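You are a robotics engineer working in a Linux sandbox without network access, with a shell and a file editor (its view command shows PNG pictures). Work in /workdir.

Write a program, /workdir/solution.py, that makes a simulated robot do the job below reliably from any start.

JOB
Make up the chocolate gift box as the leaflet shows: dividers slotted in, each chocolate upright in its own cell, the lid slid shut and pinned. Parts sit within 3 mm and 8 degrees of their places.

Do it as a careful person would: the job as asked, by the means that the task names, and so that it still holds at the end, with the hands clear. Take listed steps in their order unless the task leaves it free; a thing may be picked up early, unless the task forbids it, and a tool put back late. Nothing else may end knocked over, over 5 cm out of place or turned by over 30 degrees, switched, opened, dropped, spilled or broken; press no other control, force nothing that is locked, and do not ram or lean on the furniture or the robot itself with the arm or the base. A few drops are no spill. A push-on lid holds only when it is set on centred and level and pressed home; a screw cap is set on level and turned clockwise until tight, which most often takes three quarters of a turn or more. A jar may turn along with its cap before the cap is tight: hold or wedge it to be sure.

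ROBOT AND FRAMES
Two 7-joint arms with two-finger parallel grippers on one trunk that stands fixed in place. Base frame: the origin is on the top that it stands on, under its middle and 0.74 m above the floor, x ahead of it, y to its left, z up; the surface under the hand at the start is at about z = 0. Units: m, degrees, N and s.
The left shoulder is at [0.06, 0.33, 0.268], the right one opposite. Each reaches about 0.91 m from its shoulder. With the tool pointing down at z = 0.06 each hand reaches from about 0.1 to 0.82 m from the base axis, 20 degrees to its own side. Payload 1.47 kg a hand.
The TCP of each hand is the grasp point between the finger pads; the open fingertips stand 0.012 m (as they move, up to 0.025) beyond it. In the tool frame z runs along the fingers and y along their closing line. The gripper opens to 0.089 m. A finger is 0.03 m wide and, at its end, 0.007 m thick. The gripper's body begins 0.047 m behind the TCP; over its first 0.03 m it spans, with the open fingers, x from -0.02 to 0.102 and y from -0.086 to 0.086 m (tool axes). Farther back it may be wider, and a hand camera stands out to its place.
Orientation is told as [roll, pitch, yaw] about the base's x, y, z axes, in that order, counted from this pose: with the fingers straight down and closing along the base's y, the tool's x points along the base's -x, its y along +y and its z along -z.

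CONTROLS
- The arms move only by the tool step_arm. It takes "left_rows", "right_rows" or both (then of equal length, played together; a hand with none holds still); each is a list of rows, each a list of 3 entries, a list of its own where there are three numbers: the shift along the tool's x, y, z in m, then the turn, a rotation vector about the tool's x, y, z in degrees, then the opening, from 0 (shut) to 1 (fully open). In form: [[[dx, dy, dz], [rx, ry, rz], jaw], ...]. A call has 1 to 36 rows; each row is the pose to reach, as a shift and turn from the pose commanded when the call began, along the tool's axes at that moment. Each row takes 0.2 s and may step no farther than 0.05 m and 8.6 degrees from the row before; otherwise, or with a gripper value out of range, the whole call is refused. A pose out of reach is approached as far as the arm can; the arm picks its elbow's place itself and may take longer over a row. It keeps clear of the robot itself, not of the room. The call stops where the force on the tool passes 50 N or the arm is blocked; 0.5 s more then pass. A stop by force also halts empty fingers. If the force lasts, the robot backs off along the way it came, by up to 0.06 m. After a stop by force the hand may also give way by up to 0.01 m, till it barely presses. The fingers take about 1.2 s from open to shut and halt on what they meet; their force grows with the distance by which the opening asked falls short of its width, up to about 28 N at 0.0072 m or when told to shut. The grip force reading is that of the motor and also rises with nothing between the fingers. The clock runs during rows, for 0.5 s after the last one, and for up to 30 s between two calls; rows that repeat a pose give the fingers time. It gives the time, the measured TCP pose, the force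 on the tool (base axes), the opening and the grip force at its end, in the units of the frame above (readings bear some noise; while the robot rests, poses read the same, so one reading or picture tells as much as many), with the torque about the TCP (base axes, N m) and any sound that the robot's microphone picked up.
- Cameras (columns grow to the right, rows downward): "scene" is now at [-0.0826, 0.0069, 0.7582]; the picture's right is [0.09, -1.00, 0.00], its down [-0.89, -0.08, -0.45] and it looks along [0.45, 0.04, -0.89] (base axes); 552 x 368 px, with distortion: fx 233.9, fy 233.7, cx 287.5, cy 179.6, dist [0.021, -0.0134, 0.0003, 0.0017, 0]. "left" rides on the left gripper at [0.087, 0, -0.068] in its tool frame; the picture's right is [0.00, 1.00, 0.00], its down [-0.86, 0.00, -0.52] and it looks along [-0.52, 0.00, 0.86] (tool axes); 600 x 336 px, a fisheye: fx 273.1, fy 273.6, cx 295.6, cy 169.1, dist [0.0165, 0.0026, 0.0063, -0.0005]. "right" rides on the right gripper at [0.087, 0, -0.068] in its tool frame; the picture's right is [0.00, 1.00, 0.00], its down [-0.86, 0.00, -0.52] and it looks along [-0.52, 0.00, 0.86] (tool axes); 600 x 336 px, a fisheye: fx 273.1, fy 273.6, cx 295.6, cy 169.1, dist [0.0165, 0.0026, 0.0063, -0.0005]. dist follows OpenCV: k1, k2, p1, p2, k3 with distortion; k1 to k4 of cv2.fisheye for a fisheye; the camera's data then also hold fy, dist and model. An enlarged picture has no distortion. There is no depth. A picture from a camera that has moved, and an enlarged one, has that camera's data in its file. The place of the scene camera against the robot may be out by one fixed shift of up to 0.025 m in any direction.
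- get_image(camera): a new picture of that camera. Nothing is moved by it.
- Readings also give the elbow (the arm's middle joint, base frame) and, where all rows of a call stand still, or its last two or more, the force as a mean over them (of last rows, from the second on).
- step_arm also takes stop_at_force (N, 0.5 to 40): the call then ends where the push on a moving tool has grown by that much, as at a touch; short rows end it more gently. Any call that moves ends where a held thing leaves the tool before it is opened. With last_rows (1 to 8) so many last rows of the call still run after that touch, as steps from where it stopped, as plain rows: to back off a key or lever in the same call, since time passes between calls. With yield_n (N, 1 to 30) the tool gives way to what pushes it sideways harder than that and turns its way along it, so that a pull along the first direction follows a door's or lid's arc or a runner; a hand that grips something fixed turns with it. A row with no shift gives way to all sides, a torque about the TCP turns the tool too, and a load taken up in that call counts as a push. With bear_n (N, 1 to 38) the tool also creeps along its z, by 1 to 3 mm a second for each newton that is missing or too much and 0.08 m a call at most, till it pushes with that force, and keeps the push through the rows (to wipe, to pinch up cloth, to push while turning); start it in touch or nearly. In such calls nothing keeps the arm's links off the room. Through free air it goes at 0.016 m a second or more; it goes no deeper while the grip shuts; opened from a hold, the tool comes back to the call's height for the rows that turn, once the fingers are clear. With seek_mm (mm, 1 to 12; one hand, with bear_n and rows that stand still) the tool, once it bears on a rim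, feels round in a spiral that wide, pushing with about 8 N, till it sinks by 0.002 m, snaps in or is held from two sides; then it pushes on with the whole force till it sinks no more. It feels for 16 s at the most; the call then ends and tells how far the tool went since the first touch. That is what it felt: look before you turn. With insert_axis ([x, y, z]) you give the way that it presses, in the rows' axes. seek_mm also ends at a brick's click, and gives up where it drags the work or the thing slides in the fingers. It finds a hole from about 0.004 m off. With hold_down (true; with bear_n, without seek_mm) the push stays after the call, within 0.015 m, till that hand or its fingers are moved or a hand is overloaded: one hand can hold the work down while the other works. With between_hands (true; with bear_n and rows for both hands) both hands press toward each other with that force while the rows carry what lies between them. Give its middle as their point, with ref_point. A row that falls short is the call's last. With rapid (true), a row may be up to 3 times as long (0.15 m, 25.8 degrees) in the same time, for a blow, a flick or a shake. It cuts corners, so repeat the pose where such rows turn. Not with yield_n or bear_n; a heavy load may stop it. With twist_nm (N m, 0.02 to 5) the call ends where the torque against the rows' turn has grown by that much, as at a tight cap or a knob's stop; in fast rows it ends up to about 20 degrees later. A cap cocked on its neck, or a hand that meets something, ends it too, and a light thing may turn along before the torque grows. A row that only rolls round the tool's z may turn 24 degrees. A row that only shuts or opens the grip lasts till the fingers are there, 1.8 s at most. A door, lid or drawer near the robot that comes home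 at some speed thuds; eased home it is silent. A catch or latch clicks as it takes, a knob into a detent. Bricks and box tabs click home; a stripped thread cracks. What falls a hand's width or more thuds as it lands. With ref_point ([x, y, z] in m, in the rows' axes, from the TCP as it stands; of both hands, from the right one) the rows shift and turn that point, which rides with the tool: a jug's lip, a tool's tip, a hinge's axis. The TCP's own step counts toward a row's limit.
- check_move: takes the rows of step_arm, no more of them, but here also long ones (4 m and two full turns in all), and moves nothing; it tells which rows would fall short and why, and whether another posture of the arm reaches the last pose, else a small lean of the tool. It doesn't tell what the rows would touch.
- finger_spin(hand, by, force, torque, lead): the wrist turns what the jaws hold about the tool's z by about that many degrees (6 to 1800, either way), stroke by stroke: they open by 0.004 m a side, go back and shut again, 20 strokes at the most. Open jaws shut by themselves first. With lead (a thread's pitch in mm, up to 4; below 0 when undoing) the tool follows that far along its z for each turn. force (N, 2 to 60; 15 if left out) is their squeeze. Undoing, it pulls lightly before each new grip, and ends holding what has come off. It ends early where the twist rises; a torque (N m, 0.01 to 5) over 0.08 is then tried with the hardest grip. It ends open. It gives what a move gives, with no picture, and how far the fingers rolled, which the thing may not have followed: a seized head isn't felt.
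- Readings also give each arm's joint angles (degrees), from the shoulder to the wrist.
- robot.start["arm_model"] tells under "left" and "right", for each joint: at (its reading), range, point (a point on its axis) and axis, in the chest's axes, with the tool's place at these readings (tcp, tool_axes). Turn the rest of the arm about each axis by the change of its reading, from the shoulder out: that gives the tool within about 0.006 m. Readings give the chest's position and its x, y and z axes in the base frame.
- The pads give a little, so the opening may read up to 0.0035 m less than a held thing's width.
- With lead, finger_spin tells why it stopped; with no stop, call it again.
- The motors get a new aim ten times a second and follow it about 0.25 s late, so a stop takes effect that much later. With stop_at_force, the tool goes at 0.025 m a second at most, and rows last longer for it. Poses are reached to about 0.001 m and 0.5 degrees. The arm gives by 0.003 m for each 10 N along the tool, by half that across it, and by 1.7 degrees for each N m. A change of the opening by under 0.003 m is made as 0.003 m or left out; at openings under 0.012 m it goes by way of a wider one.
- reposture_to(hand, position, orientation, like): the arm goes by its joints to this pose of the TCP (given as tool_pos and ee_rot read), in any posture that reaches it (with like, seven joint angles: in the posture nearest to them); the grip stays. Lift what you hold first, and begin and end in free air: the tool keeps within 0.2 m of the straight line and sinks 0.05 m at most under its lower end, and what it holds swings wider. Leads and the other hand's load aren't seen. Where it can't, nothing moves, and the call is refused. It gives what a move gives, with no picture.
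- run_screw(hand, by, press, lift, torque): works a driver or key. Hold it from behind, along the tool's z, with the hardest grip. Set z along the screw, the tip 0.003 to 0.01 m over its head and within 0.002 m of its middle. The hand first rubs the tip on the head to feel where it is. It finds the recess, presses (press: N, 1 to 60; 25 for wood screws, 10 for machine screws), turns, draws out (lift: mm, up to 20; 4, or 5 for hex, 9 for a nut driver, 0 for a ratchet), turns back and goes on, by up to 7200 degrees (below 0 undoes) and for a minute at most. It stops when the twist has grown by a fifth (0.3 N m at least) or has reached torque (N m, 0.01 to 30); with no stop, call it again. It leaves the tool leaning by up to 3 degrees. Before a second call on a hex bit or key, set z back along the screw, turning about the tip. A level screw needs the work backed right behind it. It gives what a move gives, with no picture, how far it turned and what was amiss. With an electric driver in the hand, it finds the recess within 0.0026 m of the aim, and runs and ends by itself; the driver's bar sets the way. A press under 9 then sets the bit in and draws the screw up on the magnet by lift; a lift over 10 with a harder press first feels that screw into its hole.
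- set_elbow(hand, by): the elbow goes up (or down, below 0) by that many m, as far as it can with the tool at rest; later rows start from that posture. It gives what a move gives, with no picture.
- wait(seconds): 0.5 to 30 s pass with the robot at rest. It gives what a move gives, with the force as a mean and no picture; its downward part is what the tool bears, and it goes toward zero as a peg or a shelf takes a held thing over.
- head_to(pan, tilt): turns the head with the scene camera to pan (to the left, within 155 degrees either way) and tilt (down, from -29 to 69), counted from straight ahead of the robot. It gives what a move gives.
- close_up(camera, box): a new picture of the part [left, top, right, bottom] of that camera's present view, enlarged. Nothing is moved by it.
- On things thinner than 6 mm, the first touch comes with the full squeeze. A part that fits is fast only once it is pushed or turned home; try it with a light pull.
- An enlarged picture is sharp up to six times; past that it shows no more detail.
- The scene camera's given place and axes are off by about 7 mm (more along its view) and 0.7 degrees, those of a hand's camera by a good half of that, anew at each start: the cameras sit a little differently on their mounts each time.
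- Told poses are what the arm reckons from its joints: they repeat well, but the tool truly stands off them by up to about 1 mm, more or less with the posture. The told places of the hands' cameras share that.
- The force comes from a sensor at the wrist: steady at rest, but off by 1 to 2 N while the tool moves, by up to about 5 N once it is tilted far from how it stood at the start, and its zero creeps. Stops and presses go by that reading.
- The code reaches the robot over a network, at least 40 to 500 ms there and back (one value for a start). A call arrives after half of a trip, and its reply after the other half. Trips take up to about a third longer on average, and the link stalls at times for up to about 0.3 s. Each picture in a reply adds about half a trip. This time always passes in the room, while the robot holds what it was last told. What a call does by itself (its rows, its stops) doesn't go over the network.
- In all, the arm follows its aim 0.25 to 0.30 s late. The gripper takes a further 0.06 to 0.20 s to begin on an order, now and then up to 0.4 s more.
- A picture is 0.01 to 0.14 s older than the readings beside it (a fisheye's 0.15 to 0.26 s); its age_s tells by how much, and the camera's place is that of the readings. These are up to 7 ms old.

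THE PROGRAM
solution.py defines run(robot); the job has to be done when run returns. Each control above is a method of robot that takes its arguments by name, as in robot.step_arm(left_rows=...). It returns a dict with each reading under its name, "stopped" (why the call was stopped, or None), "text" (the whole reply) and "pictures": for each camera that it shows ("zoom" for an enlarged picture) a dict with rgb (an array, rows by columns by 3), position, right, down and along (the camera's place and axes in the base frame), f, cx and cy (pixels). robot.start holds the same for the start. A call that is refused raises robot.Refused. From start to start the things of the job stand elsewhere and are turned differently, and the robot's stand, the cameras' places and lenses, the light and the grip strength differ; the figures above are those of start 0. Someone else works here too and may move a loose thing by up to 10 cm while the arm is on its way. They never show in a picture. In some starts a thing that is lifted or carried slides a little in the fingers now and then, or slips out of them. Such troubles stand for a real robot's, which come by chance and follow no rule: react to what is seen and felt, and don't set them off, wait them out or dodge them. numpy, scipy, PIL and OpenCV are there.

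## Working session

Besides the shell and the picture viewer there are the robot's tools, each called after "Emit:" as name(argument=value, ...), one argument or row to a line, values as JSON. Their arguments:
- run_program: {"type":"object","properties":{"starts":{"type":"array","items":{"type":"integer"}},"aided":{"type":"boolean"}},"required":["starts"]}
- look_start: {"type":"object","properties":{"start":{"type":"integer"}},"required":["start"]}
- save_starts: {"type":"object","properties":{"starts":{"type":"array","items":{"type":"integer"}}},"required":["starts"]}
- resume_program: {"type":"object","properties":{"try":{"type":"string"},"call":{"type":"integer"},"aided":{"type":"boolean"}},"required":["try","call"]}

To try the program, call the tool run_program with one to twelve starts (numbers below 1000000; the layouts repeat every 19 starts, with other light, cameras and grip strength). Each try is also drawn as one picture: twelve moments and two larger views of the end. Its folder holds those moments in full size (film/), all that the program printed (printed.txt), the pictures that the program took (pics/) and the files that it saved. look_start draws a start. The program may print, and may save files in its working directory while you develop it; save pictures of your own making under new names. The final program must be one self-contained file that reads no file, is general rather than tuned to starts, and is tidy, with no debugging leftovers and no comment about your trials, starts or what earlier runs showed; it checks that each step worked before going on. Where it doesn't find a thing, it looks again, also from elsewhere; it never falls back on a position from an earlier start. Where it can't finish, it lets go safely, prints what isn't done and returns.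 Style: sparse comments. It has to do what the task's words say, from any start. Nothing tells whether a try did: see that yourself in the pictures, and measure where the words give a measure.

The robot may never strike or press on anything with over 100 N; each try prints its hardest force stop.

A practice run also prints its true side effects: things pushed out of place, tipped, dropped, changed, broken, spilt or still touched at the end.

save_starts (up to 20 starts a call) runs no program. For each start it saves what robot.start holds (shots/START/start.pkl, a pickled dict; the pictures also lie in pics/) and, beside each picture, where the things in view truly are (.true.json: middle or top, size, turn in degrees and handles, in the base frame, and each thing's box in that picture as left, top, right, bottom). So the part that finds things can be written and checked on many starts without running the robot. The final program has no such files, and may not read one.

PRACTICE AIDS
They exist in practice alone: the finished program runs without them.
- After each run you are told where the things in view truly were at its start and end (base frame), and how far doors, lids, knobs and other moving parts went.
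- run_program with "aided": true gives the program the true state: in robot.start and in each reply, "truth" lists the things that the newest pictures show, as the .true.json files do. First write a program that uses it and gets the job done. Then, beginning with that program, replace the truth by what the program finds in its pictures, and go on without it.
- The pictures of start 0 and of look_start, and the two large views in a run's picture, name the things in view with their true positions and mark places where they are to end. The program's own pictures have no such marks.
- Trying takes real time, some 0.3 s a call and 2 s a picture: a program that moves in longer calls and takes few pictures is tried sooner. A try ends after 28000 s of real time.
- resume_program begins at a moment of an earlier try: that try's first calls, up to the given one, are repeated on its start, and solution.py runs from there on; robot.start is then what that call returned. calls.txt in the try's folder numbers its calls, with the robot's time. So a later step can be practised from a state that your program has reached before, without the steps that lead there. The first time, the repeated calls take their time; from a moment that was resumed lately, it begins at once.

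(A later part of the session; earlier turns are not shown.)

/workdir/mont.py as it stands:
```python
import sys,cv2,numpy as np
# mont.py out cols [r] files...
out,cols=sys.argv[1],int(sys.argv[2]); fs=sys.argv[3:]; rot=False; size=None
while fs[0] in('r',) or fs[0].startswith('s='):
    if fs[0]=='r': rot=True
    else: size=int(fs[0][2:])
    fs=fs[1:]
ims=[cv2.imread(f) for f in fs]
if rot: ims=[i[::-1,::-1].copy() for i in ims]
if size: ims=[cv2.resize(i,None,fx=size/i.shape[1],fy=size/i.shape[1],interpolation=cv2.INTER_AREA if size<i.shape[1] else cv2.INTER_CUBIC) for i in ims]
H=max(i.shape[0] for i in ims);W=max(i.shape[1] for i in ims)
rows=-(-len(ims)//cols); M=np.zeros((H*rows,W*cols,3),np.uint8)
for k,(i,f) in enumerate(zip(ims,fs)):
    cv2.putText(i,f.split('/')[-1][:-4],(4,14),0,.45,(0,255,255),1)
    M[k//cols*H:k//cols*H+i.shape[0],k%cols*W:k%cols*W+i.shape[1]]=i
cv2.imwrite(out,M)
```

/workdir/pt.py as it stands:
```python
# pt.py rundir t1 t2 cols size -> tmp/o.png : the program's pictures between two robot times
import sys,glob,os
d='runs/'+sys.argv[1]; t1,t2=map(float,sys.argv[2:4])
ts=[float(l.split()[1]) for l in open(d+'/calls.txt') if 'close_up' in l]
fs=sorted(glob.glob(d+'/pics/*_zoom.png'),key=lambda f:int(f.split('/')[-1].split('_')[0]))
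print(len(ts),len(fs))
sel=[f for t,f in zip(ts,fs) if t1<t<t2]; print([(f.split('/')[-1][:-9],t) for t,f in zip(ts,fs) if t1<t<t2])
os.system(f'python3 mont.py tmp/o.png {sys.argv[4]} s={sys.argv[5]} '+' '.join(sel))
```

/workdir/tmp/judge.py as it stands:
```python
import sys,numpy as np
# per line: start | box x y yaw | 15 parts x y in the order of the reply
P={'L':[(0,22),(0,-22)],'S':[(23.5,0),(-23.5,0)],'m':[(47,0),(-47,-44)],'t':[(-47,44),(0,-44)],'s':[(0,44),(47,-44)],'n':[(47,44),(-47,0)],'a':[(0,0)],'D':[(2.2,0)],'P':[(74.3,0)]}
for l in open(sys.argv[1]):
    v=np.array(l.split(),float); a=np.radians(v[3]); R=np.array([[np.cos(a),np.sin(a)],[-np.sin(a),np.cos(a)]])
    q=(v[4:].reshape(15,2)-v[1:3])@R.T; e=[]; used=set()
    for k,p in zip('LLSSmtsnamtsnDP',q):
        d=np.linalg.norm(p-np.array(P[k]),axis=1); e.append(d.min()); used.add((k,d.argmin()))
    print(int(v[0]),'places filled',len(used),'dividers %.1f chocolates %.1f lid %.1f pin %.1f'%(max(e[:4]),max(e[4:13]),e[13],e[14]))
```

```bash
cd /workdir && grep -n "def slide_lid" -A125 solution.py; tail -3 runs/044_start293/calls.txt; ls runs/044_start293
```

```text
2097:    def slide_lid(self, kind, place):
2098-        """Sets the lid's front edge on the ledge in the mouth of the grooves and pushes it home."""
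2099-        hand = self.take_lid(place)
2100-        load = hand.load
2101-
2102-        def at(out, up=0, dip=0, aside=0):
2103-            lid = shifted(place, np.array([out, aside, up]) * MM)
2104-            return self.box.T @ turned(lid, -dip * Y, apply(lid, -0.0755 * X)) @ inv(load.T)
2105-
2106-        def sight():
2107-            views = [hand.picture_of(apply(hand.T @ load.T, x * X), 0.09) for x in (0.05, -0.09)]
2108-            self.sight_load(hand, views, (MM, MM, MM, 0.5, 1, 0.5), shifts=grid(ys=(0, -4, 4), zs=(0, -4)))
2109-
2110-        self.reach(hand, [at(149, 0, 2)], above=0.03)
2111-        hand.rest()
2112-        for aside in (0, 1.2, -1.2, 2.4, -2.4):
2113-            sight()
2114-            hand.move(at(149, 9, 2, aside), step=0.005)
2115-            if self.lower(hand, at(149, -1, 2, aside), force=2) < 3.5 * MM:
2116-                break
2117-            hand.move(at(149, 9, 2, aside))
2118-        else:
2119-            raise Setback("the lid does not come down on its ledge")
2120-        way = [(140, -0.5, 2), (125, 0, 1), (100,), (80,), (60,)]
2121-        for k, stage in enumerate(way):
2122-            before = self.box.middle
2123-            stuck = hand.move(at(*stage), step=0.004, stop_at_force=8)
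2124-            view = hand.picture_of(apply(self.box.T, (0.04, 0, 0.04)), 0.09)
2125-            self.refit([view], self.box, screens=screens_of([Thing(BAR, hand.T @ load.T), *self.contents()]),
2126-                       shifts=grid(range(-24, 1, 4)), least=0)
2127-            if stuck or norm(self.box.middle - before) > 6 * MM:
2128-                hand.move(*[at(*stage) for stage in way[k::-1]], at(155, 0, 2), step=0.005, stop_at_force=15)
2129-                raise Setback("the lid sticks in its grooves")
2130-        # Loose between the fingers, the lid finds its own height.
2131-        hand.load = None
2132-        hand.jaws(hand.opening + 5 * MM, dwell=3)
2133-        hand.move(at(-4), step=0.004, stop_at_force=8)
2134-        self.let_go(hand, 6 * MM)
2135-        self.room.things.append(Thing(BAR, self.box.T @ place))
2136-        return hand
2137-
2138-    def push_lid(self, hand, lid, place):
2139-        out = offset(self.box.T @ place, lid.T)[0]
2140-        self.push(hand, apply(lid.T, (0.091, 0, 0.012)), -(out + 6 * MM) * lid.T[:3, 0],
2141-                  heading(lid.T[:3, 1]) + np.array([0, 180]), 8)
2142-
2143-    def pin_views(self, hand):
2144-        """Pictures of the held pin; the other hand, if it can get there, sees best how it has pivoted between the fingers."""
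2145-        other, across, views = self.other(hand), heading(hand.T[:3, 1]), []
2146-        with contextlib.suppress(NoWay):
2147-            views.append(self.look(other, apply(hand.T @ hand.load.T, -0.04 * Z), 0.09, 0.26, (65, 55),
2148-                                   lambda _, side: abs(wrap(side - across, 180)) / 15))
2149-        self.park(other)
2150-        hand.rest()
2151-        own = hand.picture(Z, 33)
2152-        for view in views:
2153-            view.screens += own.screens
2154-            view.T = moved_with(view.T, *(fit_edges([each], BOX.shape, self.box.T, NEARLY)[0] for each in (view, own)))
2155-        return [own, *views]
2156-
2157-    def set_pin(self, kind, place):
2158-        grips = Grips(-2 * MM * Z, 18 * MM, range(0, 360, 15), range(-35, 21, 5), (0, -4, 4, -7, 7, -10, 10), (3, 5))
2159-        grips.costs = abs(grips.lean) / 30 + abs(grips.aside) / 5 - grips.depth / 3
2160-        hand = self.take_upright(self.loose(PIN), lambda pin: [grips], plain_grips, lambda tilt: abs(tilt - 78) / 5)
2161-        places = turns_of(shifted(place, 9 * MM * Z), 10)
2162-        poses = self.box.T @ places @ inv(hand.load.T)
2163-        place = places[self.reach(hand, poses, self.crowding(poses, hand.opening + 8 * MM), 0.04)]
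2164-        held = self.sight_load(hand, self.pin_views(hand), (2 * MM, 2 * MM, 0.7 * MM, 4, 4, 0.01))
2165-        goal = moved_with(hand.T, held.T, self.box.T @ place)
2166-        for aside in grid((0, 2, -2)):
2167-            trial = shifted(goal, rot(heading(goal[:3, 0]) * Z) @ aside)
2168-            hand.move(shifted(trial, 0.028 * Z), step=0.01)
2169-            left = self.lower(hand, trial, 0.03)
2170-            if left < 5 * MM:
2171-                self.let_go(hand, 8 * MM)
2172-                return hand
2173-            hand.move(shifted(trial, 0.028 * Z), step=0.01)
2174-        raise Setback("the pin does not go into its hole")
2175-
2176-    def press_pin(self, hand, pin, place):
2177-        self.push(hand, apply(pin.T, 0.012 * Z), (place[2, 3] - pin.T[2, 3] - 7 * MM) * Z, range(0, 360, 15), 8)
2178-
2179-    # Things that have fallen into the box
2180-
2181-    def box_views(self, hand, target, count):
2182-        diagonal, views = heading(self.box.T[:3, 0]) + 45, []
2183-        for _ in range(count):
2184-            views.append(self.look(hand, target, 0.105, 0.22, (20, 12), lambda eye, side: abs(wrap(side - diagonal, 90)) / 10
2185-                                   + max((40 * (0.15 - norm(eye - view.eye)) for view in views), default=0)))
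2186-        return views
2187-
2188-    def stray_in_box(self, hand, kind):
2189-        """A thing of this kind that lies in or on the box where it does not belong, or None."""
2190-        views = self.box_views(hand, self.box.middle, 4)
2191-        self.refit(views, self.box, screens=screens_of(self.contents()), shifts=grid((0, -4, 4), (0, -4, 4)))
2192-        places = grid(range(-78, 79, 2), range(-74, 75, 2), range(12, 56, 2) if LID in self.lacking() else range(46, 62, 2))
2193-        T = find_among(views, kind, [self.box, *self.contents()], apply(self.box.T, places))
2194-        if T is None:
2195-            return None
2196-        stray = Thing(kind, level(T))
2197-        at_home = any(other is kind and norm(offset(self.box.T @ place, T)[:3]) < 0.014 for other, place in STEPS)
2198-        return None if at_home and stray.tilt < 12 else stray
2199-
2200-    def work_loose(self, stray, packed):
2201-        """Makes room for the fingers: takes out the short divider beside a stray thing, or draws the thing into the gap."""
2202-        middle = apply(inv(self.box.T), stray.middle) * (1, 1, 0)
2203-
2204-        def parts_at(gap, kinds, reach):
2205-            return [k for k, (kind, place) in self.done.items() if kind in kinds and all(abs(place[:2, 3] - gap[:2]) < reach)]
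2206-
2207-        gap = min(grid((-23.5, 23.5), (-44, 0, 44)), key=lambda gap: norm((gap - middle) * (1, 3, 0))
2208-                  + 0.03 * len(parts_at(gap, HOLDS, 0.03)) + 0.015 * len(parts_at(gap, [SHORT], (MM, 1))))
2209-        if in_the_way := parts_at(gap, [SHORT], (MM, 1)):
2210-            divider = packed[in_the_way[0]]
2211-            grips = fallen_grips(divider)
2212-            hand, grip = self.approach(divider, grips, 5 * MM)
2213-            del self.done[in_the_way[0]]
2214-            self.ready = False
2215-            self.grasp(hand, divider, grip, grips.width, grips.width)
2216-            self.set_down(hand)
2217-        else:
2218-            way = unit(gap - middle) * min(1.5 * norm(gap - middle), 0.025)
2219-            self.stroke(stray, self.box.T[:3, :3] @ way, heading(self.box.T[:3, 0]))
2220-
2221-    def clear_box(self, kind):
2222-        """If a thing of this kind has fallen into the box, puts it back on the table."""
879 1457.1 s wait
880 1457.2 s close_up
881 1461.8 s reposture_to
calls.txt
film
film.png
pics
printed.txt
solution.py
```

```bash
cd /workdir && python3 pt.py 044_start293 1395 1900 7 260; cat tmp/r44.txt | tail -3 | cut -c1-1500
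```

```text
200 200
[('908', 1404.5), ('911', 1407.8), ('916', 1415.9), ('928', 1435.2), ('932', 1441.4), ('940', 1453.1), ('943', 1457.2)]
291 365 -25 -94 387 -27 343 -24 363 -49 366 -1 325 23 411 18 408 -28 368 21 365 -26 363 -72 321 -23 319 -69 406 -75 365 -27 361 -99
292 366 -41 -91 388 -41 344 -40 366 -65 366 -17 322 6 322 -40 321 -86 366 5 367 -41 366 -87 409 5 409 -42 409 -89 366 -43 365 -115
293 377 -13 -95 399 -15 355 -11 375 -37 379 11 373 -60 334 -10 419 -18 416 -63 377 -12 338 37 424 30 329 -55 381 34 377 -15 371 -86
```

```bash
cd /workdir && python3 pt.py 044_start293 1080 1260 7 260
```

```text
200 200
[('705', 1080.5), ('708', 1085.6), ('711', 1091.8), ('714', 1096.8), ('717', 1103.0), ('720', 1108.5), ('723', 1113.1), ('728', 1118.0), ('736', 1127.3), ('737', 1127.4), ('741', 1132.3), ('743', 1134.6), ('756', 1152.7), ('759', 1156.2), ('763', 1163.7), ('766', 1166.5), ('771', 1174.7), ('774', 1180.8), ('779', 1193.3), ('783', 1199.3), ('788', 1210.6), ('791', 1215.9), ('796', 1221.1), ('804', 1231.6), ('805', 1231.8), ('809', 1237.1), ('811', 1239.6), ('813', 1242.8), ('815', 1245.4), ('817', 1248.1)]
```

View /workdir/tmp/o.png

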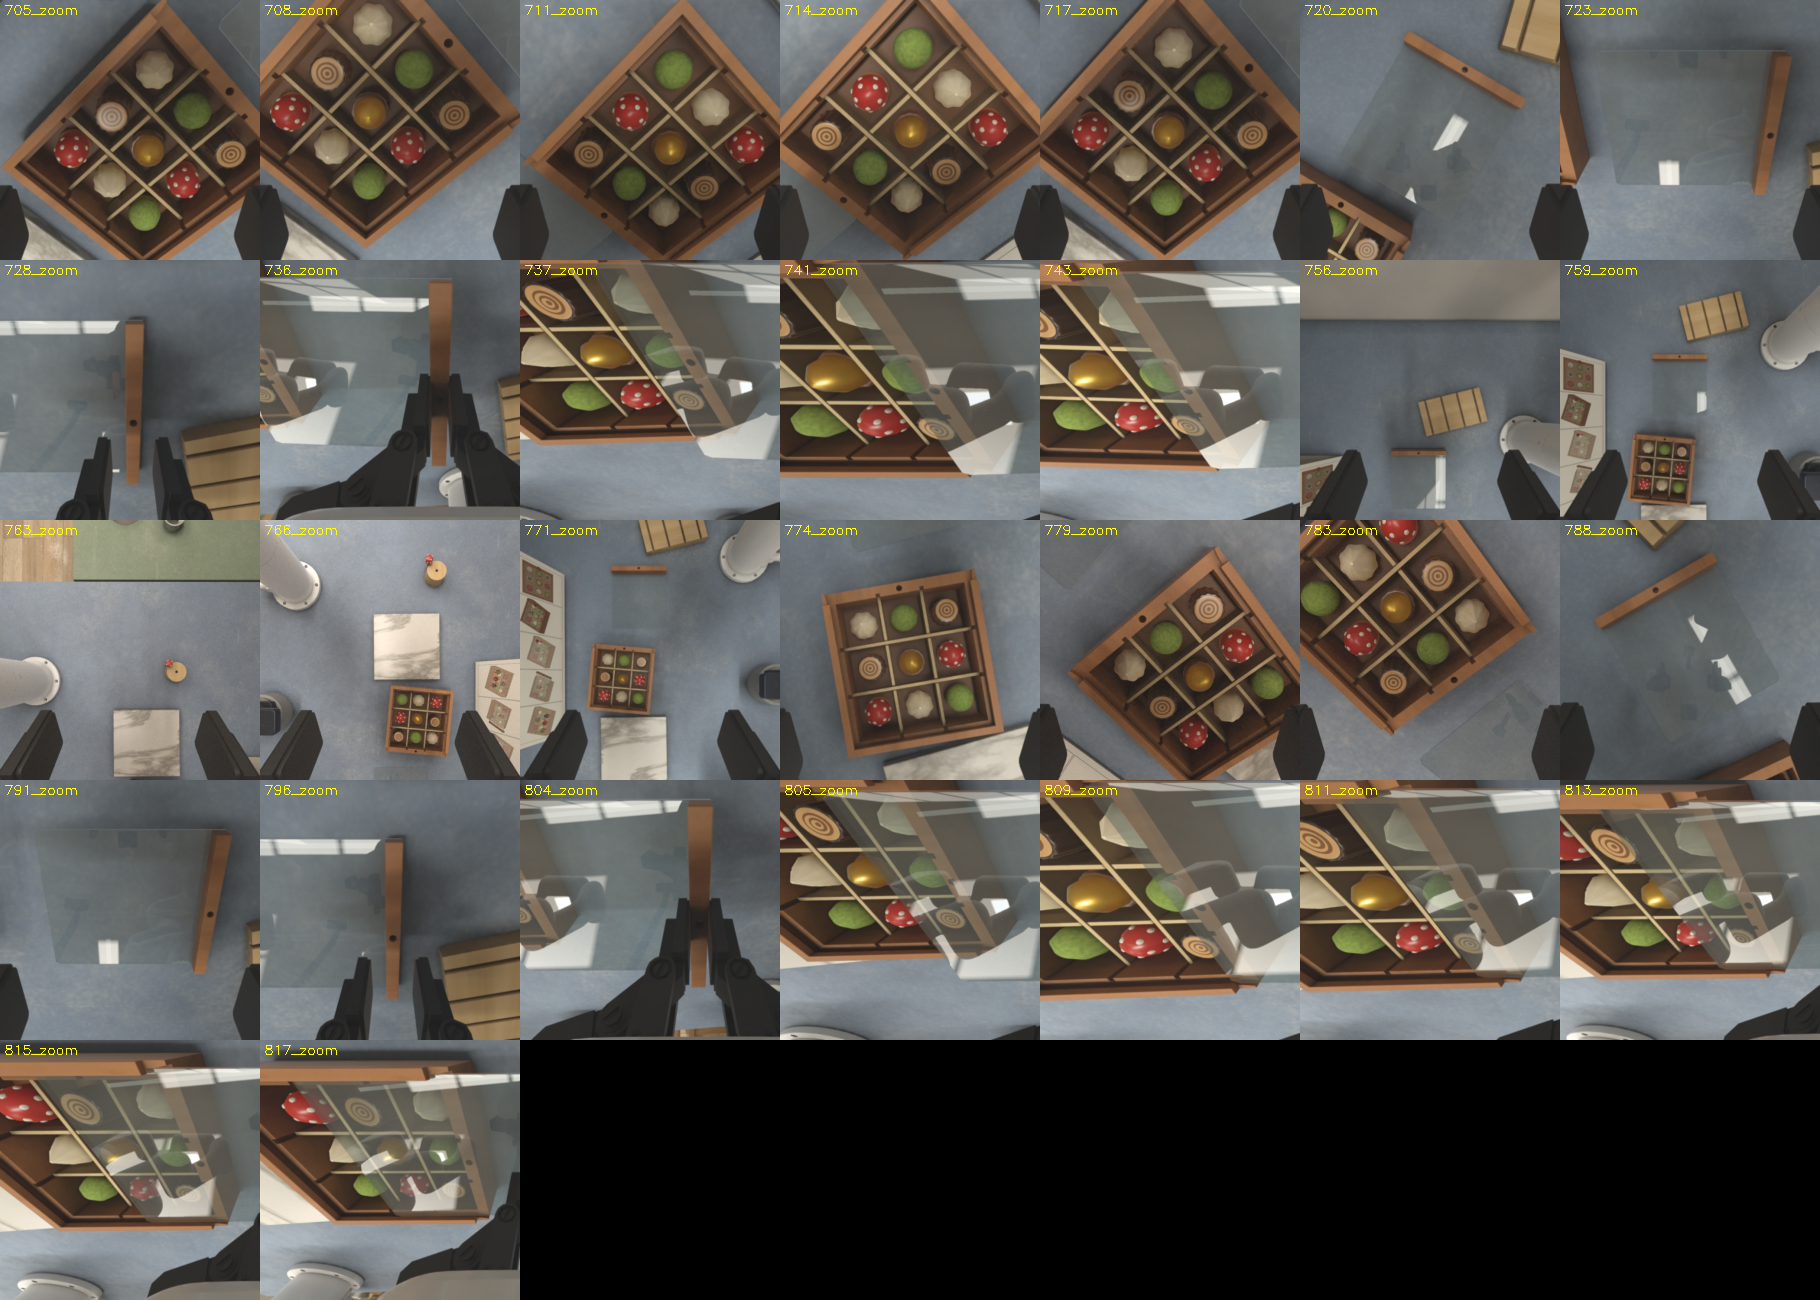

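```bash
cd /workdir && for d in runs/044_start*; do cmp -s solution.py $d/solution.py && echo "== $d (same file)" || echo "== $d DIFFERENT"; cat $d/printed.txt; done; python3 tmp/judge.py tmp/r44.txt; grep -nE "open\(|truth|pickle|imwrite|imread|np\.load|np\.save" solution.py
```

```text
== runs/044_start282 (same file)
The gift box is made up.
== runs/044_start283 (same file)
The gift box is made up.
== runs/044_start284 (same file)
Setback with the long divider: the long divider does not go into its slots.
The gift box is made up.
== runs/044_start285 (same file)
The gift box is made up.
== runs/044_start286 (same file)
Setback with the long divider: the long divider does not go into its slots.
The gift box is made up.
== runs/044_start287 (same file)
Setback with the moss: the moss is not where it should be.
The gift box is made up.
== runs/044_start288 (same file)
The gift box is made up.
== runs/044_start289 (same file)
Setback with the snowdrop: the snowdrop slipped out of the fingers.
Setback with the stump: the stump is not where it should be.
The gift box is made up.
== runs/044_start290 (same file)
The gift box is made up.
== runs/044_start291 (same file)
The gift box is made up.
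== runs/044_start292 (same file)
Setback with the long divider: the long divider slipped out of the fingers.
Setback with the acorn: the fingers missed the acorn.
Setback with the stump: the stump slipped out of the fingers.
Setback with the pin: the fingers met something beside the pin.
The gift box is made up.
== runs/044_start293 (same file)
Setback with the acorn: the acorn is not where it should be.
Setback with the toadstool: the toadstool slipped out of the fingers.
Setback with the lid: the lid sticks in its grooves.
Setback with the pin: the pin does not go into its hole.
The gift box is made up.
282 places filled 15 dividers 0.9 chocolates 1.5 lid 0.2 pin 0.2
283 places filled 15 dividers 0.6 chocolates 1.3 lid 0.2 pin 0.5
284 places filled 15 dividers 1.1 chocolates 1.4 lid 0.2 pin 0.7
285 places filled 15 dividers 1.0 chocolates 2.2 lid 0.9 pin 1.0
286 places filled 15 dividers 0.8 chocolates 2.0 lid 0.2 pin 0.5
287 places filled 15 dividers 1.0 chocolates 1.7 lid 1.1 pin 0.2
288 places filled 15 dividers 0.8 chocolates 1.7 lid 0.8 pin 1.2
289 places filled 15 dividers 0.7 chocolates 1.4 lid 0.3 pin 1.3
290 places filled 15 dividers 0.4 chocolates 1.8 lid 0.8 pin 0.5
291 places filled 15 dividers 0.8 chocolates 2.0 lid 0.2 pin 1.2
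292 places filled 15 dividers 0.6 chocolates 1.8 lid 0.2 pin 0.4
293 places filled 15 dividers 0.6 chocolates 2.2 lid 0.3 pin 1.1
```

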